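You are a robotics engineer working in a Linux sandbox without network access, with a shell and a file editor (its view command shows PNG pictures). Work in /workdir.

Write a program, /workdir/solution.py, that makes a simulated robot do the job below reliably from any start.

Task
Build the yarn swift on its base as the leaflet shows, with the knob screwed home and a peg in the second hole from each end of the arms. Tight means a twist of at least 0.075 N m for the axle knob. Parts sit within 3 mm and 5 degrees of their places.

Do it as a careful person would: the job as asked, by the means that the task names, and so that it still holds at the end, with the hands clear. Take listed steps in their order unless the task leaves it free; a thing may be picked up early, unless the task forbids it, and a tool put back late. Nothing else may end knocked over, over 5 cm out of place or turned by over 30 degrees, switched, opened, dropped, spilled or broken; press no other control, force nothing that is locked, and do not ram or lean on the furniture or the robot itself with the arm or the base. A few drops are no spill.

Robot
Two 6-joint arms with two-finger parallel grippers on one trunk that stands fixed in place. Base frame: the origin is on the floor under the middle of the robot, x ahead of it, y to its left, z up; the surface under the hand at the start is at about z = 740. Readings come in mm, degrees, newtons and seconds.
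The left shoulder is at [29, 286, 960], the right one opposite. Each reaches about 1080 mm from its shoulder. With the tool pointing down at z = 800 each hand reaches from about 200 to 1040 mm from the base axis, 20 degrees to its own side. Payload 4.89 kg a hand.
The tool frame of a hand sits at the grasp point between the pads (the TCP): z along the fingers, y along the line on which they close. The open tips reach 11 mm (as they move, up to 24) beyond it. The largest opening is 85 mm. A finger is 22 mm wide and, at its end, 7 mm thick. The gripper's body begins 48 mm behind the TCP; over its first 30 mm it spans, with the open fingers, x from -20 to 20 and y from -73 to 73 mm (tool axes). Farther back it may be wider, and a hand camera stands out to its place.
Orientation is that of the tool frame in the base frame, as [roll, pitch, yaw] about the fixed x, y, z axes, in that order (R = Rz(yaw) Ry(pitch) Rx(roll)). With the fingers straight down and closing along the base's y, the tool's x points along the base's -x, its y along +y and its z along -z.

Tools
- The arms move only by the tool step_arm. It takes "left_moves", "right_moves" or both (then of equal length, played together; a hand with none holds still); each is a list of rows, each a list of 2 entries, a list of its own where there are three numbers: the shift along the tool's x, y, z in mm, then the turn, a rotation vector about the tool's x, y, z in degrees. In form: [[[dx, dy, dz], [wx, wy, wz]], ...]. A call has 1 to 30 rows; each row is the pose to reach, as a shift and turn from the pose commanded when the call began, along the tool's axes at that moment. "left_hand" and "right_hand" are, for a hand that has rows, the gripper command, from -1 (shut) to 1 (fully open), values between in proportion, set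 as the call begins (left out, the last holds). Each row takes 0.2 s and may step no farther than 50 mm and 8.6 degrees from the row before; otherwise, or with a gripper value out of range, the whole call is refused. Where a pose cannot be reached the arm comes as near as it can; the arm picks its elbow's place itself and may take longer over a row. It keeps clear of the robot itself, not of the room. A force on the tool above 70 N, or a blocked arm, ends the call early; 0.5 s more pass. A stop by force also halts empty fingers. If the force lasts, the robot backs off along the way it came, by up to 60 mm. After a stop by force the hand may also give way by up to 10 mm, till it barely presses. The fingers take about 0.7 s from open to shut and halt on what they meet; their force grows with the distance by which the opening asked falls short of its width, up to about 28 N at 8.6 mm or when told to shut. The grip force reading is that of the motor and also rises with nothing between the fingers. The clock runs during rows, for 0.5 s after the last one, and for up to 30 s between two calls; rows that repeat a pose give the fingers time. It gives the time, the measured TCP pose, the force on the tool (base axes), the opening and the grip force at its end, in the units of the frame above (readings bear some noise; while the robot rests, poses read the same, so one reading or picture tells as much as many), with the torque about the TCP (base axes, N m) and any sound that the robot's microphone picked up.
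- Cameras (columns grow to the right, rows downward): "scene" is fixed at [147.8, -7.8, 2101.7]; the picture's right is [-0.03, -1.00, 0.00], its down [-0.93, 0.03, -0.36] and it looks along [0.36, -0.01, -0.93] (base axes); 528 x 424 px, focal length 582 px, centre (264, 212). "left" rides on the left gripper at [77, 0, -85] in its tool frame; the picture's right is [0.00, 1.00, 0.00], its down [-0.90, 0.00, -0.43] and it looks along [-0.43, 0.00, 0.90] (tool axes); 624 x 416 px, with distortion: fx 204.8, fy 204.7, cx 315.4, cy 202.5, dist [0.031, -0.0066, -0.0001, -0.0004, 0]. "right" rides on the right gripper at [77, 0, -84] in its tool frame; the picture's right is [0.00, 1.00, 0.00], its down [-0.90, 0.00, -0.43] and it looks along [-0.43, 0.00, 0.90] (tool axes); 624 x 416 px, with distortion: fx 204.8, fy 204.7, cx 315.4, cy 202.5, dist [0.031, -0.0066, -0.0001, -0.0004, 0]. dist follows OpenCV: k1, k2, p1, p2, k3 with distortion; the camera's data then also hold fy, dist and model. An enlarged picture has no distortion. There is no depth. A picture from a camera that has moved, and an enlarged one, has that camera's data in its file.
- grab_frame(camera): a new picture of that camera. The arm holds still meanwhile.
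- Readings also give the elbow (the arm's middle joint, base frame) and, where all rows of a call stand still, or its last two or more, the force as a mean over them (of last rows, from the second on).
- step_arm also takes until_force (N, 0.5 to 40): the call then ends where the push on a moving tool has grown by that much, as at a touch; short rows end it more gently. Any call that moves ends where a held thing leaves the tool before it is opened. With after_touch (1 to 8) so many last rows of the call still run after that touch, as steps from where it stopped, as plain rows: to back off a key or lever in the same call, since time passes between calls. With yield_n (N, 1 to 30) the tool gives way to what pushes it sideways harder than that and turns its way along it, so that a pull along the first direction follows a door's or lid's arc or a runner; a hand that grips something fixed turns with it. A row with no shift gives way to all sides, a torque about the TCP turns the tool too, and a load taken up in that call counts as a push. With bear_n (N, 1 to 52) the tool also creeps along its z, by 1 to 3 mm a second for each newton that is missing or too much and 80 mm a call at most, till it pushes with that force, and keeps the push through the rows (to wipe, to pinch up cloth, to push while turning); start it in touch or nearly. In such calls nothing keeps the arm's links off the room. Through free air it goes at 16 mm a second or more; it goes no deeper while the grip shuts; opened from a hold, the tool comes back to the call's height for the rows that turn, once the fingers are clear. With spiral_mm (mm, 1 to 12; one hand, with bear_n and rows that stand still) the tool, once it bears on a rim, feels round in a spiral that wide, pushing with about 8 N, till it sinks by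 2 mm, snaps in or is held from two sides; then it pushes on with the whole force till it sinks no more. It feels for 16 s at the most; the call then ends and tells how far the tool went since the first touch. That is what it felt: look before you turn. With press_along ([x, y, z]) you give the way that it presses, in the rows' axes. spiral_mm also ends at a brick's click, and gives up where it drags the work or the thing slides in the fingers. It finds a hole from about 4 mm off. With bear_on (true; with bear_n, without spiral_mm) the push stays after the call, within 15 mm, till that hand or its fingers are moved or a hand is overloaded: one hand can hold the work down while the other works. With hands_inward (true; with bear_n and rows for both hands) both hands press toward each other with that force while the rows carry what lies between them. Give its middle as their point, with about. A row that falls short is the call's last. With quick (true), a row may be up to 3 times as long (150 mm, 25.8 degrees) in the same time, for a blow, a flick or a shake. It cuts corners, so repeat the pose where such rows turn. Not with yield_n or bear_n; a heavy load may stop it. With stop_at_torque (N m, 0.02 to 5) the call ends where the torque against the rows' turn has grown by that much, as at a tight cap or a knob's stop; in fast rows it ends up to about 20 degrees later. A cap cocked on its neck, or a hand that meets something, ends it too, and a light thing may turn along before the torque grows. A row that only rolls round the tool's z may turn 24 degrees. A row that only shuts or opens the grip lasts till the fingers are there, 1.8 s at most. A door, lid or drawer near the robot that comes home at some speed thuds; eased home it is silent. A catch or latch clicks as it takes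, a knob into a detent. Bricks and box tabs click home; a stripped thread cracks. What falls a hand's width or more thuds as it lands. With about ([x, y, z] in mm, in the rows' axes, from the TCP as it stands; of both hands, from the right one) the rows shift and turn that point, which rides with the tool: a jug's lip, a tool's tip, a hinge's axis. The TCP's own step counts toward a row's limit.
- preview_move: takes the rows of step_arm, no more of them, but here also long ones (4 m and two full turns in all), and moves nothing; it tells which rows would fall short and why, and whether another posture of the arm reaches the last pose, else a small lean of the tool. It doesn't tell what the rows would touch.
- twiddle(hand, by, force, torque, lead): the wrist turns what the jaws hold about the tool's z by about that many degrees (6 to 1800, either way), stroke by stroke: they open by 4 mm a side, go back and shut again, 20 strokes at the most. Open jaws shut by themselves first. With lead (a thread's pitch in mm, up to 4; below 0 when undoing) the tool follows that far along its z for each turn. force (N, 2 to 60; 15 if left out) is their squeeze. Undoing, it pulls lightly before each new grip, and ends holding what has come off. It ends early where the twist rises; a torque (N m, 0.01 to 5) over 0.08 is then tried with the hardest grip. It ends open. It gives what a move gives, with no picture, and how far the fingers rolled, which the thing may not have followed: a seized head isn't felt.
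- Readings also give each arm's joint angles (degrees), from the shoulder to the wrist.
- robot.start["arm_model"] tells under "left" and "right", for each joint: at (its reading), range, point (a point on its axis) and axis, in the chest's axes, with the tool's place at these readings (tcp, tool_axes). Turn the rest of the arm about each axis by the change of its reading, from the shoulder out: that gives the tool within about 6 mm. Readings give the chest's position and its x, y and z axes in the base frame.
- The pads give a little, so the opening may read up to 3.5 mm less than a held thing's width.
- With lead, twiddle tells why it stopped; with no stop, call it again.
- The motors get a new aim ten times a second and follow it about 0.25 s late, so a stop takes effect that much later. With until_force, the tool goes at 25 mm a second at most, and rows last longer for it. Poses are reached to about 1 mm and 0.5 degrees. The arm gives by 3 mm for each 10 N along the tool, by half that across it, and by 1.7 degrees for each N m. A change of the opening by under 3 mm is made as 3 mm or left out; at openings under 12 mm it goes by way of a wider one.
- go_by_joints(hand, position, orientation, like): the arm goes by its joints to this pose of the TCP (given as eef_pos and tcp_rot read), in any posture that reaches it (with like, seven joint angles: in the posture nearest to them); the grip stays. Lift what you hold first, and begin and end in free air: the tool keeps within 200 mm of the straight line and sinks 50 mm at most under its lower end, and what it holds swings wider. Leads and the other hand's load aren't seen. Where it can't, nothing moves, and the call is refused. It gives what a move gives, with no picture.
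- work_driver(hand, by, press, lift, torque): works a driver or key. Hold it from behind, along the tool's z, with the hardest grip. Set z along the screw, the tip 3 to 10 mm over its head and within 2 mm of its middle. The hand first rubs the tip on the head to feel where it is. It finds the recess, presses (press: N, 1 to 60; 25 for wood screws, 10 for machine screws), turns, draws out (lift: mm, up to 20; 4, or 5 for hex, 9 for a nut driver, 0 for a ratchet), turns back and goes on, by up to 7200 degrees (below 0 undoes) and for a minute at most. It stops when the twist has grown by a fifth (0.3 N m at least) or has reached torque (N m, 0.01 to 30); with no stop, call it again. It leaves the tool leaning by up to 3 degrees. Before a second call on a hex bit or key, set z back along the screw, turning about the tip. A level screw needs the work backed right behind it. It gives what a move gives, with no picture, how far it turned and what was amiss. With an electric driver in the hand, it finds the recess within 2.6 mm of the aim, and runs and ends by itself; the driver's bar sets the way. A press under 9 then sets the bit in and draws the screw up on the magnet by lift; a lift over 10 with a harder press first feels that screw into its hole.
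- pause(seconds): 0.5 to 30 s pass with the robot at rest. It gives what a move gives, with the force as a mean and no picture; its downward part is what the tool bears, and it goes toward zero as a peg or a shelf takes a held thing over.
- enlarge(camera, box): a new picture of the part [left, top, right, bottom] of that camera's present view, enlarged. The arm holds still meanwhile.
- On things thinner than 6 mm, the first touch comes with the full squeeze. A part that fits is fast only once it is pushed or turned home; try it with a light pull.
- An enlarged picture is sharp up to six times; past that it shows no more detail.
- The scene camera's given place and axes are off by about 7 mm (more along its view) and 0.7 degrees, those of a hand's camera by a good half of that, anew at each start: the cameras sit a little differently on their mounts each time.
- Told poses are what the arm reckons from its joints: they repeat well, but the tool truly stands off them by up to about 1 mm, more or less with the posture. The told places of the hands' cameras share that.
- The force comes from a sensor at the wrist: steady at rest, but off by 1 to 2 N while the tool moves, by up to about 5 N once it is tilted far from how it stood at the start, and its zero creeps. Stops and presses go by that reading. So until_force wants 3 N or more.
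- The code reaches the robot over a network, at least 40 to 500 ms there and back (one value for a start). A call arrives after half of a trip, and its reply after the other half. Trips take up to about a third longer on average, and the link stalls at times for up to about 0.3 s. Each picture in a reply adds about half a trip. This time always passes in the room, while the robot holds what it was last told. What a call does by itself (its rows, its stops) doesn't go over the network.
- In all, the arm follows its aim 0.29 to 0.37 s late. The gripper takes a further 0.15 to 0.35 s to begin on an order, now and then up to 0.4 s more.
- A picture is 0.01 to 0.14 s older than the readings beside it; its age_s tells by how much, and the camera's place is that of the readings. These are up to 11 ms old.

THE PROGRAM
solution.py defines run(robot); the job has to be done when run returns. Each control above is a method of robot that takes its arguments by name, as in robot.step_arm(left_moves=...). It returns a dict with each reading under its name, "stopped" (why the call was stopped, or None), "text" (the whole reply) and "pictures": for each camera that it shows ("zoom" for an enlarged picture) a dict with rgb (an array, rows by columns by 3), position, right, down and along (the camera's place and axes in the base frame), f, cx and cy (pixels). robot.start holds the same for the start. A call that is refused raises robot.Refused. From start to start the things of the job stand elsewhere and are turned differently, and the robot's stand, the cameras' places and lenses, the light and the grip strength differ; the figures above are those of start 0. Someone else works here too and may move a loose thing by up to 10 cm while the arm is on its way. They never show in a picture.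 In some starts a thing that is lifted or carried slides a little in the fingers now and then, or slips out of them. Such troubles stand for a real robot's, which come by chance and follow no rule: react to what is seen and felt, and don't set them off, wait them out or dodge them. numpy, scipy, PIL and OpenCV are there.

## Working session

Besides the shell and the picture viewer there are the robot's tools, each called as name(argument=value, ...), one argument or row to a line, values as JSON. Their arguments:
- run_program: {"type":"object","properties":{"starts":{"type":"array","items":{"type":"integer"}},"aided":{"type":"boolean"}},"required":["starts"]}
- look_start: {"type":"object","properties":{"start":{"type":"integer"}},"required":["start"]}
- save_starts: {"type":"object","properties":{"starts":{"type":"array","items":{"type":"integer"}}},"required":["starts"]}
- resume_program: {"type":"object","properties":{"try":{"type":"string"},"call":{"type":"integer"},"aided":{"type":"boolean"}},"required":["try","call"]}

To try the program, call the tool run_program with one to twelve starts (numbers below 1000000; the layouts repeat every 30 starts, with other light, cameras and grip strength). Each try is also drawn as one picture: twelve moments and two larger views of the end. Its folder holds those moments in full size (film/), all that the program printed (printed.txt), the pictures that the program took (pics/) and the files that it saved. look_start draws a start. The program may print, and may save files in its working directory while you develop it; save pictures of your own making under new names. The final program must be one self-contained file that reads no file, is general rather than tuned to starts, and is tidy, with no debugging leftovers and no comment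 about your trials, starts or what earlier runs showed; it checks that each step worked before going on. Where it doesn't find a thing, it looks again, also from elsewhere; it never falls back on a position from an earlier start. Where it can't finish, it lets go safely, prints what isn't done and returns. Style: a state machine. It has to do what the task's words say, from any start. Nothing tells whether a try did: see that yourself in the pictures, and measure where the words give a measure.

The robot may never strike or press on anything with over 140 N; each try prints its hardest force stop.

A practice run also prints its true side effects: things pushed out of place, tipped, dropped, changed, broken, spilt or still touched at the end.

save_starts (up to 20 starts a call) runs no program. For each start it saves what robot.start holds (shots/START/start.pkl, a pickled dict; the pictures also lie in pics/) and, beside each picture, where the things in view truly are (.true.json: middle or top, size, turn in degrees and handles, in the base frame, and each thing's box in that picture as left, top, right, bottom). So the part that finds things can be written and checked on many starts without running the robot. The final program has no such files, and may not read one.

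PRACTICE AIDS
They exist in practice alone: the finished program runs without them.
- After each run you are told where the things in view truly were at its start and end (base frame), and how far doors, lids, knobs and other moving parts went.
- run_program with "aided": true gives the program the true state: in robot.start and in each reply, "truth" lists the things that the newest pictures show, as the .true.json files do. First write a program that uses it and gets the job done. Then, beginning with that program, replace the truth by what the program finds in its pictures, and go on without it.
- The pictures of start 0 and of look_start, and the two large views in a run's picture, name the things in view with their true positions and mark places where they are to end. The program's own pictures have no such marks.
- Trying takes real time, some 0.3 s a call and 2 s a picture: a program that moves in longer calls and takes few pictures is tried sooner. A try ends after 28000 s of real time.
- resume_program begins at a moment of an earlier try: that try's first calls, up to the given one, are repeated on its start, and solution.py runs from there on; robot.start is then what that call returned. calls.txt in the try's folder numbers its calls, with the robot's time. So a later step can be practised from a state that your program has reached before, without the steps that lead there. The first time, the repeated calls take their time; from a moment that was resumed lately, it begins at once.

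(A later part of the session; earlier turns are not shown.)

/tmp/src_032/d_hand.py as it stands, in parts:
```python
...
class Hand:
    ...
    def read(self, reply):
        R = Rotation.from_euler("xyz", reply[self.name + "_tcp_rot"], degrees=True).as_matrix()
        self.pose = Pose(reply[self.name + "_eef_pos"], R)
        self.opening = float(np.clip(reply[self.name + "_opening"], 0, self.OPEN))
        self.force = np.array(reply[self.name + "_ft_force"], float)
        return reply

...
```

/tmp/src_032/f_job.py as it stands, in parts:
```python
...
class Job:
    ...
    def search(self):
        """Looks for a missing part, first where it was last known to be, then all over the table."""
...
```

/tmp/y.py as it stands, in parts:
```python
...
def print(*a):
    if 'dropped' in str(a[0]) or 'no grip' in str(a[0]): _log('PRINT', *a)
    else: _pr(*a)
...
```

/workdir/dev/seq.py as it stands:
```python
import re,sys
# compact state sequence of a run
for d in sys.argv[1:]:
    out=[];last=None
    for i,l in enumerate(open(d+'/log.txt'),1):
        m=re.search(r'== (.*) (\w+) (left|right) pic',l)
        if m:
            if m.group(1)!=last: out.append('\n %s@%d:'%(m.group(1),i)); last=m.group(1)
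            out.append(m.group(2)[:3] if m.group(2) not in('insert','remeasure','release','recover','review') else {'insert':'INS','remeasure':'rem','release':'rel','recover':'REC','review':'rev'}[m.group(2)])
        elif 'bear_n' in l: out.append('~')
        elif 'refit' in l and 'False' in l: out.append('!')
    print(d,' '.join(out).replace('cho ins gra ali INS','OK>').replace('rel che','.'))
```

run_program(
  starts=[240,242,243,245,246,248,249,251,253,254,255,257],
  aided=true,
)

```text
start 240: the program ran to its end; ended at 1126 s after 482 calls; force stops 0; side effects: none; picture: runs/032_start240/film.png
truly, at the start (base frame, mm): cross foot middle [612.0, 218.0, 760.0], turned 5.0 degrees; swift hub middle [502.0, -304.0, 765.0], turned -44.0 degrees; swift arm middle [647.0, 288.0, 758.0], turned 5.0 degrees; swift arm middle [642.0, 350.0, 758.0], turned 5.0 degrees; skein peg middle [732.0, -301.0, 807.0], turned -88.0 degrees; yarn rest middle [604.0, -316.0, 755.0], turned 96.0 degrees; skein peg middle [734.0, -347.0, 807.0], turned -88.0 degrees; yarn rest middle [594.0, -415.0, 755.0], turned -88.0 degrees; skein peg middle [736.0, -393.0, 807.0], turned -88.0 degrees; yarn rest middle [658.0, -333.0, 755.0], turned -88.0 degrees; skein peg middle [738.0, -439.0, 807.0], turned -88.0 degrees; yarn rest middle [662.0, -413.0, 755.0], turned -88.0 degrees; axle knob middle [522.0, -423.0, 758.0], turned -88.0 degrees; arm board middle [647.0, 283.0, 746.0], turned -85.0 degrees; swift base middle [652.0, -50.0, 786.0], turned -90.0 degrees; fittings board middle [620.0, -374.0, 754.0], turned -88.0 degrees
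truly, at the end (base frame, mm): cross foot middle [653.0, -50.0, 752.0], turned 0.0 degrees; swift hub middle [652.0, -50.0, 781.0], turned -31.0 degrees; swift arm middle [652.0, -50.0, 809.0], turned -44.0 degrees; swift arm middle [653.0, -50.0, 809.0], turned 46.0 degrees; skein peg middle [563.0, -144.0, 858.0], turned -76.0 degrees; yarn rest middle [746.0, -140.0, 826.0], turned 59.0 degrees; skein peg middle [559.0, 40.0, 858.0], turned -38.0 degrees; yarn rest middle [743.0, 44.0, 826.0], turned -132.0 degrees; skein peg middle [743.0, 44.0, 858.0], turned -55.0 degrees; yarn rest middle [563.0, -144.0, 826.0], turned 61.0 degrees; skein peg middle [746.0, -140.0, 858.0], turned -55.0 degrees; yarn rest middle [559.0, 40.0, 826.0], turned -113.0 degrees; axle knob middle [653.0, -50.0, 830.0], turned -35.0 degrees; fittings board middle [620.0, -374.0, 754.0], turned -88.0 degrees
upper arm: the left hand was stopped: stopped in row 8 (left hand): the held thing left the tool; the commanded pose is now the measured one
yarn rest 4: the right hand was stopped: stopped in row 8 (right hand): the held thing left the tool; the commanded pose is now the measured one
The yarn swift is built.

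start 242: the program ran to its end; ended at 976 s after 422 calls; force stops 0; side effects: none; picture: runs/032_start242/film.png
truly, at the start (base frame, mm): cross foot middle [714.0, 171.0, 761.0], turned 177.0 degrees; swift hub middle [627.0, -399.0, 765.0], turned -82.0 degrees; swift arm middle [768.0, 256.0, 758.0], turned -5.0 degrees; swift arm middle [773.0, 319.0, 758.0], turned -5.0 degrees; skein peg middle [837.0, -350.0, 807.0], turned -82.0 degrees; yarn rest middle [700.0, -399.0, 755.0], turned -82.0 degrees; skein peg middle [844.0, -396.0, 807.0], turned -82.0 degrees; yarn rest middle [708.0, -510.0, 755.0], turned -99.0 degrees; skein peg middle [850.0, -441.0, 807.0], turned -82.0 degrees; yarn rest middle [767.0, -389.0, 755.0], turned -82.0 degrees; skein peg middle [857.0, -487.0, 807.0], turned -82.0 degrees; yarn rest middle [778.0, -469.0, 755.0], turned -82.0 degrees; axle knob middle [654.0, -511.0, 758.0], turned 102.0 degrees; fittings board middle [733.0, -435.0, 754.0], turned -82.0 degrees; arm board middle [768.0, 251.0, 746.0], turned -95.0 degrees; swift base middle [752.0, -100.0, 786.0], turned -90.0 degrees
truly, at the end (base frame, mm): cross foot middle [753.0, -97.0, 752.0], turned 180.0 degrees; swift hub middle [753.0, -97.0, 781.0], turned -53.0 degrees; swift arm middle [753.0, -97.0, 809.0], turned -45.0 degrees; swift arm middle [753.0, -97.0, 809.0], turned -135.0 degrees; skein peg middle [845.0, -5.0, 858.0], turned -34.0 degrees; yarn rest middle [844.0, -5.0, 826.0], turned -149.0 degrees; skein peg middle [845.0, -189.0, 858.0], turned -82.0 degrees; yarn rest middle [845.0, -189.0, 826.0], turned -121.0 degrees; skein peg middle [661.0, -5.0, 858.0], turned -56.0 degrees; yarn rest middle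 [661.0, -187.0, 826.0], turned 6.0 degrees; skein peg middle [661.0, -188.0, 858.0], turned -57.0 degrees; yarn rest middle [662.0, -5.0, 826.0], turned -76.0 degrees; axle knob middle [753.0, -97.0, 830.0], turned 157.0 degrees
The yarn swift is built.

start 243: the program ran to its end; ended at 1032 s after 452 calls; force stops 0; side effects: none; picture: runs/032_start243/film.png
truly, at the start (base frame, mm): cross foot middle [643.0, 202.0, 761.0], turned -18.0 degrees; swift hub middle [481.0, -328.0, 765.0], turned -83.0 degrees; swift arm middle [659.0, 319.0, 758.0], turned 1.0 degrees; swift arm middle [658.0, 382.0, 758.0], turned 1.0 degrees; skein peg middle [723.0, -292.0, 807.0], turned -93.0 degrees; yarn rest middle [567.0, -340.0, 755.0], turned -108.0 degrees; skein peg middle [720.0, -338.0, 807.0], turned -93.0 degrees; yarn rest middle [576.0, -417.0, 755.0], turned 85.0 degrees; skein peg middle [718.0, -384.0, 807.0], turned -93.0 degrees; yarn rest middle [659.0, -278.0, 755.0], turned 132.0 degrees; skein peg middle [715.0, -430.0, 807.0], turned -93.0 degrees; yarn rest middle [645.0, -357.0, 755.0], turned -99.0 degrees; axle knob middle [475.0, -465.0, 752.0], turned -19.0 degrees; fittings board middle [604.0, -355.0, 754.0], turned -93.0 degrees; swift base middle [652.0, -50.0, 786.0], turned -90.0 degrees; arm board middle [659.0, 314.0, 746.0], turned -89.0 degrees
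truly, at the end (base frame, mm): cross foot middle [652.0, -50.0, 752.0], turned 0.0 degrees; swift hub middle [653.0, -49.0, 781.0], turned -47.0 degrees; swift arm middle [653.0, -50.0, 809.0], turned -46.0 degrees; swift arm middle [653.0, -50.0, 809.0], turned 45.0 degrees; skein peg middle [561.0, -141.0, 858.0], turned -79.0 degrees; yarn rest middle [745.0, 41.0, 826.0], turned -166.0 degrees; skein peg middle [562.0, 43.0, 858.0], turned -54.0 degrees; yarn rest middle [743.0, -142.0, 826.0], turned 63.0 degrees; skein peg middle [744.0, -143.0, 858.0], turned -81.0 degrees; yarn rest middle [561.0, -141.0, 826.0], turned -94.0 degrees; skein peg middle [745.0, 41.0, 858.0], turned -54.0 degrees; yarn rest middle [562.0, 43.0, 826.0], turned -174.0 degrees; axle knob middle [653.0, -50.0, 830.0], turned 14.0 degrees; fittings board middle [604.0, -354.0, 754.0], turned -93.0 degrees; arm board middle [659.0, 314.0, 746.0], turned -89.0 degrees
The yarn swift is built.

start 245: the program ran to its end; ended at 953 s after 428 calls; force stops 0; side effects: none; picture: runs/032_start245/film.png
truly, at the start (base frame, mm): cross foot middle [661.0, 308.0, 760.0], turned -4.0 degrees; swift hub middle [556.0, -326.0, 765.0], turned -15.0 degrees; swift arm middle [706.0, 372.0, 758.0], turned -4.0 degrees; swift arm middle [710.0, 434.0, 758.0], turned -4.0 degrees; skein peg middle [773.0, -237.0, 807.0], turned -81.0 degrees; yarn rest middle [637.0, -289.0, 755.0], turned -81.0 degrees; skein peg middle [781.0, -283.0, 807.0], turned -81.0 degrees; yarn rest middle [661.0, -403.0, 755.0], turned 160.0 degrees; skein peg middle [788.0, -328.0, 807.0], turned -81.0 degrees; yarn rest middle [704.0, -278.0, 755.0], turned -81.0 degrees; skein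 peg middle [795.0, -374.0, 807.0], turned -81.0 degrees; yarn rest middle [732.0, -374.0, 755.0], turned -131.0 degrees; axle knob middle [579.0, -384.0, 758.0], turned -81.0 degrees; arm board middle [705.0, 367.0, 746.0], turned -94.0 degrees; fittings board middle [671.0, -324.0, 754.0], turned -81.0 degrees; swift base middle [702.0, 0.0, 786.0], turned -90.0 degrees
truly, at the end (base frame, mm): cross foot middle [703.0, 0.0, 752.0], turned 0.0 degrees; swift hub middle [702.0, 0.0, 781.0], turned 12.0 degrees; swift arm middle [702.0, 0.0, 809.0], turned -45.0 degrees; swift arm middle [702.0, 0.0, 809.0], turned 45.0 degrees; skein peg middle [610.0, 92.0, 858.0], turned -57.0 degrees; yarn rest middle [794.0, 93.0, 826.0], turned -174.0 degrees; skein peg middle [795.0, -91.0, 858.0], turned -79.0 degrees; yarn rest middle [794.0, -91.0, 826.0], turned 156.0 degrees; skein peg middle [794.0, 93.0, 858.0], turned -65.0 degrees; yarn rest middle [610.0, 92.0, 826.0], turned -120.0 degrees; skein peg middle [611.0, -92.0, 858.0], turned -67.0 degrees; yarn rest middle [611.0, -92.0, 826.0], turned -82.0 degrees; axle knob middle [703.0, 0.0, 830.0], turned -32.0 degrees
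The yarn swift is built.

start 246: the program ran to its end; ended at 1199 s after 455 calls; force stops 0; side effects: none; picture: runs/032_start246/film.png
truly, at the start (base frame, mm): cross foot middle [607.0, 198.0, 760.0], turned -8.0 degrees; swift hub middle [497.0, -372.0, 765.0], turned -108.0 degrees; swift arm middle [655.0, 259.0, 758.0], turned -8.0 degrees; swift arm middle [663.0, 322.0, 758.0], turned -8.0 degrees; skein peg middle [724.0, -331.0, 807.0], turned -85.0 degrees; yarn rest middle [574.0, -400.0, 755.0], turned 14.0 degrees; skein peg middle [729.0, -377.0, 807.0], turned -85.0 degrees; yarn rest middle [502.0, -453.0, 755.0], turned 24.0 degrees; skein peg middle [733.0, -423.0, 807.0], turned -85.0 degrees; yarn rest middle [652.0, -367.0, 755.0], turned -85.0 degrees; skein peg middle [737.0, -469.0, 807.0], turned -85.0 degrees; yarn rest middle [660.0, -447.0, 755.0], turned -85.0 degrees; axle knob middle [623.0, -527.0, 752.0], turned -64.0 degrees; fittings board middle [616.0, -411.0, 754.0], turned -85.0 degrees; arm board middle [654.0, 255.0, 746.0], turned -98.0 degrees; swift base middle [652.0, -100.0, 786.0], turned -90.0 degrees
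truly, at the end (base frame, mm): cross foot middle [652.0, -100.0, 752.0], turned 0.0 degrees; swift hub middle [652.0, -101.0, 781.0], turned -79.0 degrees; swift arm middle [652.0, -100.0, 809.0], turned -44.0 degrees; swift arm middle [652.0, -101.0, 809.0], turned 46.0 degrees; skein peg middle [745.0, -191.0, 858.0], turned -77.0 degrees; yarn rest middle [746.0, -191.0, 826.0], turned -20.0 degrees; skein peg middle [742.0, -7.0, 858.0], turned -78.0 degrees; yarn rest middle [742.0, -7.0, 826.0], turned -25.0 degrees; skein peg middle [559.0, -10.0, 858.0], turned -53.0 degrees; yarn rest middle [559.0, -10.0, 826.0], turned -125.0 degrees; skein peg middle [562.0, -194.0, 858.0], turned -55.0 degrees; yarn rest middle [562.0, -194.0, 826.0], turned -27.0 degrees; axle knob middle [652.0, -101.0, 830.0], turned -42.0 degrees; fittings board middle [616.0, -411.0, 754.0], turned -85.0 degrees
upper arm: the left hand was stopped: stopped in row 8 (left hand): the held thing left the tool; the commanded pose is now the measured one
The yarn swift is built.

start 248: the program ran to its end; ended at 1107 s after 425 calls; force stops 0; side effects: none; picture: runs/032_start248/film.png
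truly, at the start (base frame, mm): cross foot middle [613.0, 277.0, 760.0], turned 6.0 degrees; swift hub middle [532.0, -220.0, 765.0], turned -90.0 degrees; swift arm middle [645.0, 348.0, 758.0], turned 6.0 degrees; swift arm middle [638.0, 411.0, 758.0], turned 6.0 degrees; skein peg middle [747.0, -201.0, 807.0], turned -90.0 degrees; yarn rest middle [604.0, -230.0, 755.0], turned -90.0 degrees; skein peg middle [747.0, -247.0, 807.0], turned -90.0 degrees; yarn rest middle [587.0, -306.0, 755.0], turned -90.0 degrees; skein peg middle [747.0, -293.0, 807.0], turned -90.0 degrees; yarn rest middle [672.0, -230.0, 755.0], turned -90.0 degrees; skein peg middle [747.0, -339.0, 807.0], turned -90.0 degrees; yarn rest middle [526.0, -297.0, 755.0], turned 9.0 degrees; axle knob middle [564.0, -360.0, 758.0], turned -103.0 degrees; arm board middle [646.0, 343.0, 746.0], turned -84.0 degrees; fittings board middle [632.0, -270.0, 754.0], turned -90.0 degrees; swift base middle [652.0, 50.0, 786.0], turned -90.0 degrees
truly, at the end (base frame, mm): cross foot middle [653.0, 50.0, 752.0], turned 0.0 degrees; swift hub middle [653.0, 50.0, 781.0], turned -59.0 degrees; swift arm middle [653.0, 50.0, 809.0], turned -46.0 degrees; swift arm middle [652.0, 50.0, 809.0], turned 44.0 degrees; skein peg middle [560.0, -40.0, 858.0], turned -82.0 degrees; yarn rest middle [561.0, 143.0, 826.0], turned -138.0 degrees; skein peg middle [561.0, 143.0, 858.0], turned -35.0 degrees; yarn rest middle [743.0, -42.0, 826.0], turned -143.0 degrees; skein peg middle [743.0, -43.0, 858.0], turned -57.0 degrees; yarn rest middle [560.0, -40.0, 826.0], turned -46.0 degrees; skein peg middle [746.0, 141.0, 858.0], turned -57.0 degrees; yarn rest middle [746.0, 142.0, 826.0], turned -9.0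 degrees; axle knob middle [653.0, 50.0, 830.0], turned -96.0 degrees; arm board middle [646.0, 343.0, 746.0], turned -84.0 degrees
The yarn swift is built.

start 249: the program ran to its end; ended at 1037 s after 450 calls; force stops 0; side effects: none; picture: runs/032_start249/film.png
truly, at the start (base frame, mm): cross foot middle [628.0, 333.0, 760.0], turned 2.0 degrees; swift hub middle [508.0, -262.0, 765.0], turned 76.0 degrees; swift arm middle [666.0, 401.0, 758.0], turned 2.0 degrees; swift arm middle [664.0, 464.0, 758.0], turned 2.0 degrees; skein peg middle [720.0, -202.0, 807.0], turned -88.0 degrees; yarn rest middle [578.0, -237.0, 755.0], turned -88.0 degrees; skein peg middle [722.0, -248.0, 807.0], turned -88.0 degrees; yarn rest middle [562.0, -347.0, 755.0], turned -96.0 degrees; skein peg middle [724.0, -294.0, 807.0], turned -88.0 degrees; yarn rest middle [648.0, -210.0, 755.0], turned -8.0 degrees; skein peg middle [726.0, -340.0, 807.0], turned -88.0 degrees; yarn rest middle [642.0, -337.0, 755.0], turned 31.0 degrees; axle knob middle [486.0, -333.0, 758.0], turned 132.0 degrees; fittings board middle [608.0, -276.0, 754.0], turned -88.0 degrees; arm board middle [666.0, 396.0, 746.0], turned -88.0 degrees; swift base middle [652.0, 50.0, 786.0], turned -90.0 degrees
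truly, at the end (base frame, mm): cross foot middle [652.0, 49.0, 752.0], turned 0.0 degrees; swift hub middle [653.0, 49.0, 781.0], turned 77.0 degrees; swift arm middle [652.0, 49.0, 809.0], turned -44.0 degrees; swift arm middle [652.0, 49.0, 809.0], turned 46.0 degrees; skein peg middle [561.0, -44.0, 858.0], turned -78.0 degrees; yarn rest middle [745.0, -43.0, 826.0], turned -170.0 degrees; skein peg middle [559.0, 140.0, 858.0], turned -56.0 degrees; yarn rest middle [743.0, 142.0, 826.0], turned 157.0 degrees; skein peg middle [745.0, -42.0, 858.0], turned -56.0 degrees; yarn rest middle [561.0, -43.0, 826.0], turned 52.0 degrees; skein peg middle [743.0, 142.0, 858.0], turned -55.0 degrees; yarn rest middle [559.0, 139.0, 826.0], turned -22.0 degrees; axle knob middle [652.0, 49.0, 830.0], turned 166.0 degrees; arm board middle [666.0, 396.0, 746.0], turned -88.0 degrees
hub: the right hand was stopped: stopped in row 8 (right hand): the held thing left the tool; the commanded pose is now the measured one
The yarn swift is built.

start 251: the program ran to its end; ended at 1090 s after 439 calls; force stops 0; side effects: none; picture: runs/032_start251/film.png
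truly, at the start (base frame, mm): cross foot middle [698.0, 323.0, 762.0], turned -155.0 degrees; swift hub middle [632.0, -170.0, 765.0], turned -90.0 degrees; swift arm middle [756.0, 440.0, 758.0], turned 5.0 degrees; swift arm middle [751.0, 502.0, 758.0], turned 5.0 degrees; skein peg middle [847.0, -151.0, 807.0], turned -90.0 degrees; yarn rest middle [704.0, -180.0, 755.0], turned -90.0 degrees; skein peg middle [847.0, -197.0, 807.0], turned -90.0 degrees; yarn rest middle [704.0, -260.0, 755.0], turned -90.0 degrees; skein peg middle [847.0, -243.0, 807.0], turned -90.0 degrees; yarn rest middle [772.0, -180.0, 755.0], turned -90.0 degrees; skein peg middle [847.0, -289.0, 807.0], turned -90.0 degrees; yarn rest middle [772.0, -260.0, 755.0], turned -90.0 degrees; axle knob middle [607.0, -297.0, 758.0], turned -86.0 degrees; arm board middle [756.0, 435.0, 746.0], turned -85.0 degrees; swift base middle [752.0, 100.0, 786.0], turned -90.0 degrees; fittings board middle [732.0, -220.0, 754.0], turned -90.0 degrees
truly, at the end (base frame, mm): cross foot middle [752.0, 100.0, 752.0], turned -180.0 degrees; swift hub middle [752.0, 100.0, 781.0], turned -75.0 degrees; swift arm middle [752.0, 100.0, 809.0], turned -46.0 degrees; swift arm middle [752.0, 100.0, 809.0], turned 44.0 degrees; skein peg middle [658.0, 10.0, 858.0], turned -78.0 degrees; yarn rest middle [842.0, 7.0, 826.0], turned 55.0 degrees; skein peg middle [662.0, 194.0, 858.0], turned -58.0 degrees; yarn rest middle [847.0, 190.0, 826.0], turned -29.0 degrees; skein peg middle [842.0, 7.0, 858.0], turned -80.0 degrees; yarn rest middle [658.0, 10.0, 826.0], turned -50.0 degrees; skein peg middle [847.0, 190.0, 858.0], turned -57.0 degrees; yarn rest middle [662.0, 193.0, 826.0], turned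 -70.0 degrees; axle knob middle [752.0, 100.0, 830.0], turned -64.0 degrees
The yarn swift is built.

start 253: the program ran to its end; ended at 1106 s after 483 calls; force stops 0; side effects: none; picture: runs/032_start253/film.png
truly, at the start (base frame, mm): cross foot middle [780.0, 333.0, 762.0], turned -6.0 degrees; swift hub middle [664.0, -233.0, 765.0], turned 79.0 degrees; swift arm middle [804.0, 438.0, 758.0], turned 5.0 degrees; swift arm middle [799.0, 501.0, 758.0], turned 5.0 degrees; skein peg middle [878.0, -144.0, 807.0], turned -86.0 degrees; yarn rest middle [707.0, -159.0, 755.0], turned -172.0 degrees; skein peg middle [881.0, -190.0, 807.0], turned -86.0 degrees; yarn rest middle [742.0, -262.0, 755.0], turned -86.0 degrees; skein peg middle [884.0, -236.0, 807.0], turned -86.0 degrees; yarn rest middle [805.0, -178.0, 755.0], turned -86.0 degrees; skein peg middle [887.0, -282.0, 807.0], turned -86.0 degrees; yarn rest middle [807.0, -246.0, 755.0], turned 85.0 degrees; axle knob middle [658.0, -309.0, 758.0], turned -176.0 degrees; fittings board middle [768.0, -220.0, 754.0], turned -86.0 degrees; swift base middle [802.0, 100.0, 786.0], turned -90.0 degrees
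truly, at the end (base frame, mm): cross foot middle [803.0, 100.0, 752.0], turned 0.0 degrees; swift hub middle [802.0, 100.0, 781.0], turned 95.0 degrees; swift arm middle [802.0, 100.0, 809.0], turned -45.0 degrees; swift arm middle [803.0, 100.0, 809.0], turned 45.0 degrees; skein peg middle [895.0, 192.0, 858.0], turned -80.0 degrees; yarn rest middle [895.0, 191.0, 826.0], turned -164.0 degrees; skein peg middle [710.0, 9.0, 858.0], turned -79.0 degrees; yarn rest middle [893.0, 7.0, 826.0], turned -69.0 degrees; skein peg middle [711.0, 193.0, 858.0], turned -57.0 degrees; yarn rest middle [710.0, 9.0, 826.0], turned -55.0 degrees; skein peg middle [894.0, 8.0, 858.0], turned -57.0 degrees; yarn rest middle [712.0, 192.0, 826.0], turned 113.0 degrees; axle knob middle [803.0, 100.0, 830.0], turned -54.0 degrees
The yarn swift is built.

start 254: the program ran to its end; ended at 1028 s after 449 calls; force stops 0; side effects: none; picture: runs/032_start254/film.png
truly, at the start (base frame, mm): cross foot middle [798.0, 173.0, 762.0], turned 168.0 degrees; swift hub middle [676.0, -389.0, 765.0], turned -39.0 degrees; swift arm middle [794.0, 268.0, 758.0], turned 1.0 degrees; swift arm middle [793.0, 331.0, 758.0], turned 1.0 degrees; skein peg middle [891.0, -331.0, 807.0], turned -83.0 degrees; yarn rest middle [753.0, -376.0, 755.0], turned -83.0 degrees; skein peg middle [897.0, -377.0, 807.0], turned -83.0 degrees; yarn rest middle [762.0, -456.0, 755.0], turned -83.0 degrees; skein peg middle [902.0, -423.0, 807.0], turned -83.0 degrees; yarn rest middle [827.0, -328.0, 755.0], turned 99.0 degrees; skein peg middle [907.0, -468.0, 807.0], turned -83.0 degrees; yarn rest middle [829.0, -448.0, 755.0], turned -83.0 degrees; axle knob middle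 [684.0, -455.0, 758.0], turned 13.0 degrees; arm board middle [794.0, 263.0, 746.0], turned -89.0 degrees; fittings board middle [785.0, -413.0, 754.0], turned -83.0 degrees
truly, at the end (base frame, mm): cross foot middle [802.0, -96.0, 752.0], turned 180.0 degrees; swift hub middle [803.0, -96.0, 781.0], turned 3.0 degrees; swift arm middle [803.0, -96.0, 809.0], turned -45.0 degrees; swift arm middle [803.0, -96.0, 809.0], turned -136.0 degrees; skein peg middle [896.0, -6.0, 858.0], turned -88.0 degrees; yarn rest middle [896.0, -6.0, 826.0], turned -10.0 degrees; skein peg middle [894.0, -189.0, 858.0], turned -56.0 degrees; yarn rest middle [893.0, -189.0, 826.0], turned -123.0 degrees; skein peg middle [712.0, -3.0, 858.0], turned -57.0 degrees; yarn rest middle [710.0, -186.0, 826.0], turned 162.0 degrees; skein peg middle [709.0, -186.0, 858.0], turned -57.0 degrees; yarn rest middle [712.0, -4.0, 826.0], turned -67.0 degrees; axle knob middle [802.0, -96.0, 830.0], turned 52.0 degrees
upper arm: the part catches 4 mm over its seat
The yarn swift is built.

start 255: the program ran to its end; ended at 1042 s after 459 calls; force stops 0; side effects: none; picture: runs/032_start255/film.png
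truly, at the start (base frame, mm): cross foot middle [751.0, 362.0, 760.0], turned -7.0 degrees; swift hub middle [665.0, -195.0, 765.0], turned -105.0 degrees; swift arm middle [799.0, 423.0, 758.0], turned -7.0 degrees; swift arm middle [807.0, 486.0, 758.0], turned -7.0 degrees; skein peg middle [897.0, -151.0, 807.0], turned -90.0 degrees; yarn rest middle [754.0, -180.0, 755.0], turned -90.0 degrees; skein peg middle [897.0, -197.0, 807.0], turned -90.0 degrees; yarn rest middle [754.0, -260.0, 755.0], turned -90.0 degrees; skein peg middle [897.0, -243.0, 807.0], turned -90.0 degrees; yarn rest middle [822.0, -180.0, 755.0], turned -90.0 degrees; skein peg middle [897.0, -289.0, 807.0], turned -90.0 degrees; yarn rest middle [822.0, -260.0, 755.0], turned -90.0 degrees; axle knob middle [702.0, -303.0, 758.0], turned 18.0 degrees; fittings board middle [782.0, -220.0, 754.0], turned -90.0 degrees; arm board middle [799.0, 419.0, 746.0], turned -97.0 degrees; swift base middle [802.0, 100.0, 786.0], turned -90.0 degrees
truly, at the end (base frame, mm): cross foot middle [802.0, 99.0, 752.0], turned 0.0 degrees; swift hub middle [802.0, 100.0, 781.0], turned -72.0 degrees; swift arm middle [802.0, 100.0, 809.0], turned -45.0 degrees; swift arm middle [802.0, 100.0, 809.0], turned 45.0 degrees; skein peg middle [711.0, 7.0, 858.0], turned -78.0 degrees; yarn rest middle [894.0, 191.0, 826.0], turned -82.0 degrees; skein peg middle [710.0, 191.0, 858.0], turned -56.0 degrees; yarn rest middle [893.0, 8.0, 826.0], turned -70.0 degrees; skein peg middle [893.0, 7.0, 858.0], turned -55.0 degrees; yarn rest middle [712.0, 7.0, 826.0], turned -63.0 degrees; skein peg middle [894.0, 192.0, 858.0], turned -33.0 degrees; yarn rest middle [710.0, 191.0, 826.0], turned -60.0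 degrees; axle knob middle [803.0, 99.0, 830.0], turned 53.0 degrees
The yarn swift is built.

start 257: the program ran to its end; ended at 1154 s after 428 calls; force stops 0; side effects: none; picture: runs/032_start257/film.png
truly, at the start (base frame, mm): cross foot middle [722.0, 135.0, 760.0], turned 2.0 degrees; swift hub middle [616.0, -370.0, 765.0], turned -104.0 degrees; swift arm middle [760.0, 203.0, 758.0], turned 2.0 degrees; swift arm middle [758.0, 266.0, 758.0], turned 2.0 degrees; skein peg middle [846.0, -337.0, 807.0], turned -87.0 degrees; yarn rest middle [692.0, -427.0, 755.0], turned 86.0 degrees; skein peg middle [849.0, -383.0, 807.0], turned -87.0 degrees; yarn rest middle [692.0, -493.0, 755.0], turned 75.0 degrees; skein peg middle [851.0, -429.0, 807.0], turned -87.0 degrees; yarn rest middle [774.0, -347.0, 755.0], turned -70.0 degrees; skein peg middle [854.0, -475.0, 807.0], turned -87.0 degrees; yarn rest middle [683.0, -342.0, 755.0], turned -9.0 degrees; axle knob middle [638.0, -463.0, 758.0], turned -87.0 degrees; arm board middle [760.0, 198.0, 746.0], turned -88.0 degrees; fittings board middle [735.0, -412.0, 754.0], turned -87.0 degrees; swift base middle [752.0, -100.0, 786.0], turned -90.0 degrees
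truly, at the end (base frame, mm): cross foot middle [754.0, -98.0, 752.0], turned 0.0 degrees; swift hub middle [754.0, -98.0, 781.0], turned -87.0 degrees; swift arm middle [754.0, -98.0, 809.0], turned -46.0 degrees; swift arm middle [754.0, -98.0, 809.0], turned -136.0 degrees; skein peg middle [845.0, -191.0, 858.0], turned -79.0 degrees; yarn rest middle [847.0, -8.0, 826.0], turned 50.0 degrees; skein peg middle [848.0, -8.0, 858.0], turned -80.0 degrees; yarn rest middle [663.0, -6.0, 826.0], turned 110.0 degrees; skein peg middle [663.0, -5.0, 858.0], turned -57.0 degrees; yarn rest middle [660.0, -187.0, 826.0], turned 18.0 degrees; skein peg middle [660.0, -188.0, 858.0], turned -58.0 degrees; yarn rest middle [844.0, -191.0, 826.0], turned -52.0 degrees; axle knob middle [754.0, -98.0, 830.0], turned -49.0 degrees
The yarn swift is built.
```

```bash
cd /workdir && python dev/seq.py runs/032_start2{42,54,57} | grep -v ": OK> \. $" | cut -c1-200; for r in 254 242; do echo; awk '/== upper arm align/{f=1} /== knob choose/{f=0} f' runs/032_start$r/log.txt | sed 's/  */ /g; s/T \[[-0-9., ]*\] op/op/' | cut -c1-210; done
```

```text
runs/032_start242 
 cross foot@1: sur tak OK> . 
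 upper arm@60: OK> ~ ~ ~ . 
 knob@84: OK> scr ~ . 
 peg 1@107: rem OK> . 
 last look@252: cho rem rev
runs/032_start254 
 cross foot@1: sur tak OK> . 
 upper arm@60: OK> ~ ~ ~ ~ REC ali INS ~ ~ ~ . 
 knob@101: OK> scr ~ . 
 peg 1@124: rem OK> . 
 last look@269: cho rem rev
runs/032_start257 
 cross foot@1: sur tak OK> . 
 hub@26: OK> ~ . 
 upper arm@62: OK> ~ ~ ~ . 
 knob@86: OK> scr ~ . 
 peg 1@109: rem OK> . 
 last look@254: cho rem rev

[141 279s] == upper arm align left pic 48
[146 291s] refit base True s0.75 n170 [802.69 -98.76 751.71] y90.1 ax[0. 0.] d [-0.25 0.04 -0.17] T[ 0.7 1.2 -0.3] y-90.0 t0
[146 291s] refit arm True s0.68 n604 [802.3 -98.13 809.3 ] y135.5 ax[-0.1 0. ] d [-0.5 0.57 0.55] T[0.3 1.9 0.3] y-45.0 t0
[148 292s] hold s0.57/0.58 [39.63 1.11 17.22] d [-0.08 0.07 0.04] [-0.01 -0.03 -0.07] alt [-0.11 0.08 0.03] [-0.06 -0.01 -0.07] T[ 0.3 1.3 -0.5] y-135.0 t180
[151 298s] settle x3 goal [ 774.08 -126.18 863.1 ] miss [-0.38 -0.42 0.3 ] [0.01 0.09 0.19] slack/roll [ 13.97 105.61]
[151 298s] == upper arm insert left pic 51
[152 300s] . step_arm {'until_force': 5} [773.7, -126.7, 847.9] F [0.4, -0.2, -0.8] op 32.0 stopped in row 6 (left hand): the force on the tool changed 
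[153 306s] . step_arm {'bear_n': 4, 'press_along': [8.484411091493025e-20, 0.0052359638314196984, 0.9999862922474267]} [773.6, -126.3, 847.4] F [-0.6, -4.4, 2.7] op 32.0 
[154 308s] . step_arm {'until_force': 5} [774.1, -126.2, 831.1] F [-0.5, -3.5, -0.8] op 32.0 stopped in row 6 (left hand): the force on the tool changed 
[155 313s] . step_arm {'bear_n': 4, 'press_along': [0.0017453283658983075, -0.0017453257076120022, 0.999996953828895]} [774.4, -125.3, 830.8] F [0.2, -4.9, 1.4] op 32.0 
[156 315s] . step_arm {'until_force': 5} [774.5, -125.4, 830.6] F [-1.2, -2.8, 2.1] op 32.0 stopped in row 3 (left hand): the force on the tool changed 
[157 320s] . step_arm {'bear_n': 4, 'press_along': [-0.0017453283658983084, 0.006981249664896767, 0.9999741076557991]} [774.0, -124.3, 830.4] F [0.5, -1.0, 2.8] op 32.0 
[158 321s] . step_arm {'until_force': 5} [774.0, -124.5, 830.4] F [0.9, -1.0, 1.1] op 32.0 stopped in row 3 (left hand): the force on the tool changed 
[159 327s] . step_arm {'bear_n': 4, 'press_along': [-0.0017453283658983088, -5.822525091714845e-20, 0.9999984769132876]} [774.0, -125.1, 830.6] F [-1.0, 2.4, 4.3] op 32.0 
[160 328s] . step_arm {'until_force': 5} [774.0, -125.3, 830.5] F [0.8, -0.7, 1.1] op 32.0 stopped in row 3 (left hand): the force on the tool changed 
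[160 328s] PRINT upper arm: the part catches 4 mm over its seat
[160 328s] == upper arm recover left pic 51
[162 333s] == upper arm align left pic 51
[166 337s] refit base True s0.73 n167 [803.15 -96.43 751.76] y89.7 ax[-0.1 0. ] d [0.46 2.33 0.05] T[ 1.2 1.6 -0.2] y-90.0 t0
[166 337s] refit arm True s0.67 n586 [802.91 -95.36 809.35] y135.3 ax[-0.1 0. ] d [-0.27 1.06 0.38] T[0.9 1.6 0.3] y-45.0 t0
[168 339s] hold s0.17/0.62 [38.22 1.11 11.12] d [-1.41 -0.01 -6.1 ] [-0.1 8.15 -0.13] alt [-1.41 -0.01 -6.1 ] [-0.1 8.15 -0.13] T[ 0.1 1.3 -0.4] y-135.0 t172
[171 344s] settle x3 goal [ 776.67 -121.35 862.31] miss [ 0.23 -0.35 -0.51] [-0.24 0.2 0.22] slack/roll [ 8.86 108.56]
[171 344s] == upper arm insert left pic 54
[172 346s] . step_arm {'until_force': 5} [776.5, -121.9, 847.4] F [0.8, -0.8, -1.4] op 32.0 stopped in row 6 (left hand): the force on the tool changed 
[173 352s] . step_arm {'bear_n': 4, 'press_along': [0.14608302856241162, 0.0034532048690987206, 0.9892663059773974]} [776.3, -122.1, 834.3] F [0.7, -5.0, 0.1] op 32.0 
[174 353s] . step_arm {'until_force': 5} [776.7, -121.5, 831.8] F [0.8, -1.8, -2.3] op 32.0 stopped in row 4 (left hand): the force on the tool changed 
[175 359s] . step_arm {'bear_n': 4, 'press_along': [0.1391731009600654, 0.0034566806356034164, 0.9902620356896159]} [776.1, -122.6, 828.9] F [1.5, -2.9, 2.2] op 32.0 
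[176 360s] . step_arm {'until_force': 5} [776.1, -122.5, 828.4] F [0.7, -1.3, -0.2] op 32.0 stopped in row 3 (left hand): the force on the tool changed 
[177 366s] . step_arm {'bear_n': 4, 'press_along': [0.14090123193758264, 0.0017279163727229898, 0.9900221498246797]} [776.2, -121.2, 827.7] F [1.1, -4.8, 2.7] op 32.0 
[178 368s] . step_arm {'until_force': 5} [776.3, -121.3, 825.9] F [0.6, -1.9, -2.5] op 32.0 stopped in row 2 (left hand): the force on the tool changed 
[178 368s] == upper arm release left pic 54
[181 372s] == upper arm check left pic 54
[185 377s] refit arm True s0.69 n723 [0.69, 0.69, 0.56, 0.56, 0.47, 0.16] [803.12 -94.37 809.36] y-134.8 ax[-0. -0.1]v d [0.09 2.04 0.44] T[0.1 1.6 0.4] y-45.0 t0

[138 284s] == upper arm align left pic 48
[143 295s] refit base True s0.72 n250 [753.47 -97.95 751.89] y90.0 ax[-0. -0.2] d [0.38 0.12 0.22] T[ 1.5 2.1 -0.1] y-90.0 t0
[143 295s] refit arm True s0.68 n702 [752.9 -97.87 809.2 ] y135.1 ax[-0. -0.4] d [-0.78 0.17 0.06] T[0.9 1.1 0.2] y-45.0 t0
[145 298s] hold s0.68/0.69 [40.25 1.77 17.72] d [-0.14 0.14 0.05] [ 0. -0.01 -0.09] alt [-0.47 0.15 0.39] [-0.04 -0.04 -0.11] T[ 1.1 0.7 -0.2] y-135.0 t180
[146 300s] settle x1 goal [ 723.62 -125.42 863.55] miss [0.18 0.02 0.15] [-0.03 -0.01 -0.19] slack/roll [ 54.7 104.85]
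[146 300s] == upper arm insert left pic 51
[147 302s] . step_arm {'until_force': 5} [724.0, -125.4, 849.5] F [0.1, 0.6, 0.3] op 31.8 stopped in row 6 (left hand): the force on the tool changed 
[148 307s] . step_arm {'bear_n': 4, 'press_along': [-0.005235963831419581, -0.0017453044413690466, 0.9999847691815928]} [723.3, -126.3, 848.4] F [0.0, -2.2, 0.6] op 31.8 
[149 309s] . step_arm {'until_force': 5} [723.3, -125.8, 847.9] F [0.2, 0.3, -1.0] op 31.8 stopped in row 3 (left hand): the force on the tool changed 
[150 314s] . step_arm {'bear_n': 4, 'press_along': [-4.8096502518512735e-19, -0.0017453283658984454, 0.9999984769132877]} [724.0, -125.3, 836.4] F [-0.4, 0.4, -0.5] op 31.8 
[151 316s] . step_arm {'until_force': 5} [724.0, -125.6, 832.4] F [0.8, 0.7, -1.8] op 31.8 stopped in row 4 (left hand): the force on the tool changed 
[152 322s] . step_arm {'bear_n': 4, 'press_along': [-2.7032531138696675e-19, -0.0017453283658984452, 0.9999984769132877]} [723.8, -125.7, 825.5] F [1.1, 0.9, 1.3] op 31.8 
[153 323s] . step_arm {'until_force': 5} [723.5, -125.5, 825.5] F [1.4, 0.7, 1.5] op 31.8 stopped in row 2 (left hand): the force on the tool changed 
[153 323s] == upper arm release left pic 51
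[156 328s] == upper arm check left pic 51
[160 332s] refit arm True s0.74 n672 [0.74, 0.74, 0.6, 0.61, 0.47, 0.18] [753.86 -94.47 808.96] y-134.9 ax[0. 0.]v d [0.44 3.78 0.05] T[ 0.9 1.5 -0. ] y-45.0 t0
```

View /workdir/runs/032_start254/film.png

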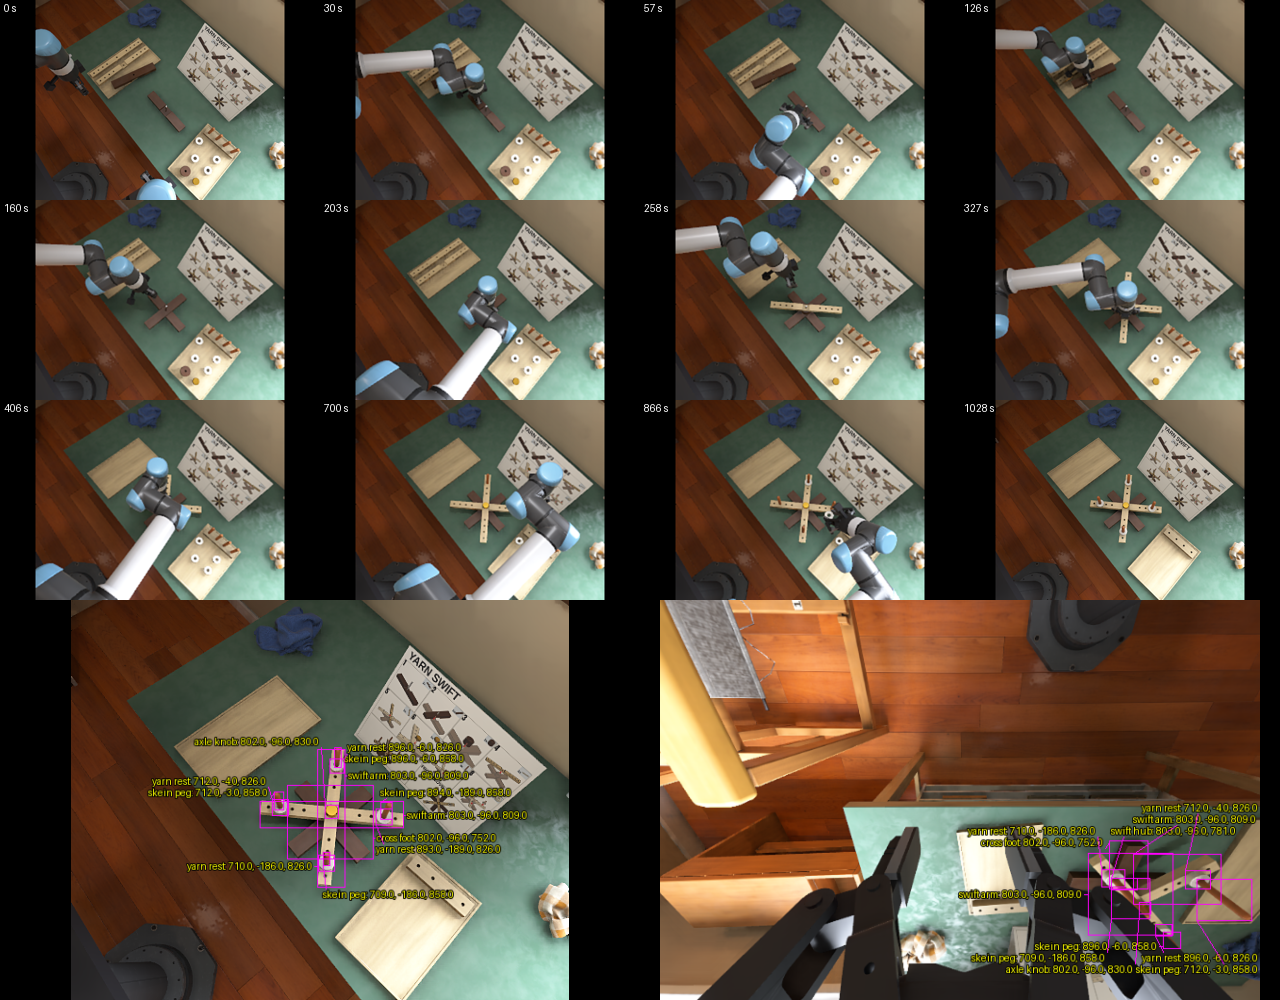

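```bash
cd /workdir && cat > /tmp/t7.py <<'EOF'
import glob,re,numpy as np
np.set_printoptions(precision=1,suppress=True)
rows=[]
for r in sorted(glob.glob('runs/02[89]_*')+glob.glob('runs/03[02]_*')):
    s=open(r+'/log.txt').read()
    for step in ('upper arm',):
        m=re.search(r'== %s align (\w+).*?== %s (release|recover)'%(step,step),s,re.S)
        if not m: continue
        t=m[0]
        if 'insert' not in t: continue
        a=lambda x:np.array(x.replace(',',' ').split(),float)
        base=re.search(r'refit base.*?\] y[-0-9.]+ ax.*? T\[([^\]]*)\]',t); hold=re.search(r'hold s\S+ \[([^\]]*)\].* T\[([^\]]*)\]',t)
        arm=re.search(r'refit arm.*? T\[([^\]]*)\]',t)
        st=re.search(r'goal \[([^\]]*)\] miss \[([^\]]*)\].*slack/roll \[([^\]]*)\]',t)
        stops=re.findall(r"until_force': 5\} \[([^\]]*)\]",t); F=re.findall(r"bear_n.*?\]\} \[[^\]]*\] F \[([^\]]*)\]",t)
        g=a(st[1])
        rows.append((int(r.split('start')[1])%30,'%s %s goal %s sl/roll %s hold %s rel %s d %s F %s'%(r[5:8]+r[14:],m[1][0],g[:2].round(),a(st[3]).round(),a(hold[1])[1],(a(base[1])-a(hold[2])+a(st[2]))[:2] if base and hold else '',[round(a(x)[2]-g[2]+37) for x in stops],np.mean([a(f)[:2] for f in F],axis=0) if F else '')))
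for L,x in sorted(rows): print(L,x)
EOF
python /tmp/t7.py
```

```text
0 028150 l goal [682. -20.] sl/roll [150. -71.] hold -0.16 rel [-0.1  0.3] d [10, 1] F [0.2 1.1]
1 028151 l goal [681. -21.] sl/roll [149. -70.] hold 0.54 rel [0.2 0.3] d [-1] F 
1 030211 l goal [683. -21.] sl/roll [150. -70.] hold 1.95 rel [0.5 0.1] d [8, 1] F [-0.7 -0.4]
2 028152 l goal [ 721. -127.] sl/roll [ 55. 104.] hold 1.42 rel [-0.6  0.7] d [9, 0] F [ 1. -2.]
2 032242 l goal [ 724. -125.] sl/roll [ 55. 105.] hold 1.77 rel [0.6 1.4] d [23, 21, 6, -1] F [ 0.2 -0.3]
3 028153 l goal [681. -20.] sl/roll [152. -70.] hold 0.39 rel [-0.8 -0.9] d [1] F 
3 030213 l goal [681. -22.] sl/roll [150. -70.] hold 1.14 rel [-0. -1.] d [0] F 
3 032243 l goal [680. -22.] sl/roll [151. -70.] hold -1.02 rel [-0.   0.1] d [1] F 
4 028154 l goal [734. 130.] sl/roll [178. -57.] hold -0.23 rel [-0.4 -0.1] d [1] F 
4 030214 l goal [732. 128.] sl/roll [178. -57.] hold 0.74 rel [ 0.3 -0.3] d [1] F 
5 032245 l goal [733.  29.] sl/roll [135. -65.] hold 0.86 rel [-0.7 -0.2] d [0] F 
6 028156 l goal [681. -71.] sl/roll [120. -73.] hold 0.48 rel [0.7 0.9] d [1] F 
6 029186 l goal [682. -71.] sl/roll [121. -73.] hold 0.13 rel [ 0.1 -0.1] d [8, 0] F [2.4 1.7]
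7 028157 l goal [678. -22.] sl/roll [153. -71.] hold 0.27 rel [-0.2 -0.9] d [0] F 
7 030217 l goal [681. -21.] sl/roll [152. -70.] hold 1.69 rel [-0.1 -0. ] d [8, 0] F [-0.3 -1.7]
8 032248 l goal [680.  78.] sl/roll [204. -63.] hold -0.75 rel [0.8 0.4] d [0] F 
9 028159 l goal [682.  77.] sl/roll [202. -63.] hold 1.51 rel [ 0.9 -0. ] d [21, -1] F [0.6 1.4]
9 029189 l goal [679.  77.] sl/roll [203. -63.] hold -0.98 rel [0.7 1.2] d [1] F 
9 032249 l goal [680.  77.] sl/roll [204. -63.] hold -0.34 rel [-1.  -0.8] d [0] F 
10 029190 l goal [832.  29.] sl/roll [ 47. -63.] hold 2.02 rel [0.6 0.5] d [11, 2, 2] F [-1.8  0.4]
10 030220 l goal [832.  30.] sl/roll [ 42. -62.] hold 1.18 rel [-0.9  0.2] d [9, 0] F [-1.1 -0.9]
11 032251 l goal [781. 127.] sl/roll [134. -56.] hold 1.27 rel [ 0.6 -0.4] d [-1] F 
12 028162 l goal [730. -71.] sl/roll [ 81. -71.] hold 1.2 rel [0.6 0.2] d [1] F 
12 029192 l goal [732. -71.] sl/roll [ 79. -71.] hold -1.03 rel [-0.4 -0.4] d [7, -1] F [1.1 2.4]
12 030222 l goal [728. -72.] sl/roll [ 85. -72.] hold -0.14 rel [-0.3 -0.2] d [1] F 
13 028163 l goal [831. 128.] sl/roll [ 90. -56.] hold -1.16 rel [-0.6  0.3] d [8, 0] F [0.9 2.6]
13 029193 l goal [833. 130.] sl/roll [ 88. -56.] hold 0.44 rel [-0.3 -0.5] d [22, 0] F [-0.6  0.4]
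13 030223 l goal [832. 129.] sl/roll [ 88. -55.] hold 1.1 rel [-0.8  1. ] d [0] F 
13 032253 l goal [830. 129.] sl/roll [ 90. -55.] hold 0.75 rel [0.1 1. ] d [-1] F 
14 032254 l goal [ 774. -126.] sl/roll [ 14. 106.] hold 1.11 rel [ 0.  -0.5] d [22, 5, 4, 4, 4] F [-0.2 -2. ]
15 028165 l goal [833. 129.] sl/roll [ 89. -56.] hold 0.94 rel [-0.6 -0.7] d [22, 0] F [0.3 0.3]
15 029195 l goal [830. 129.] sl/roll [ 91. -56.] hold 0.8 rel [0.4 0.5] d [9, 2, 1] F [-0.3  0.3]
15 030225 l goal [830. 128.] sl/roll [ 89. -56.] hold 0.99 rel [0.4 0.9] d [7, 0] F [-0.7  0.9]
15 032255 l goal [830. 129.] sl/roll [ 91. -56.] hold -0.33 rel [0.5 0.8] d [1] F 
16 028166 l goal [780.  28.] sl/roll [ 93. -65.] hold -1.11 rel [-0.1  1. ] d [1] F 
16 029196 l goal [779.  28.] sl/roll [ 94. -64.] hold -1.4 rel [-0.1 -0. ] d [0] F 
16 030226 l goal [782.  29.] sl/roll [ 92. -64.] hold -0.83 rel [-0.3  0.4] d [10, 0] F [2.5 1. ]
17 032257 l goal [ 726. -127.] sl/roll [ 52. 105.] hold 0.92 rel [-0.4  0.8] d [23, 22, 8, 1] F [-0.4 -1.8]
18 029198 l goal [731.  28.] sl/roll [136. -65.] hold 1.44 rel [ 0.5 -0.6] d [7, -1] F [-0.9 -0.2]
18 030228 l goal [731.  28.] sl/roll [137. -65.] hold -0.06 rel [ 0.  -0.2] d [10, 0] F [1.8 1. ]
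19 030229 l goal [631. -21.] sl/roll [191. -72.] hold 1.22 rel [0.6 0.3] d [7, 0] F [1.8 1.2]
```

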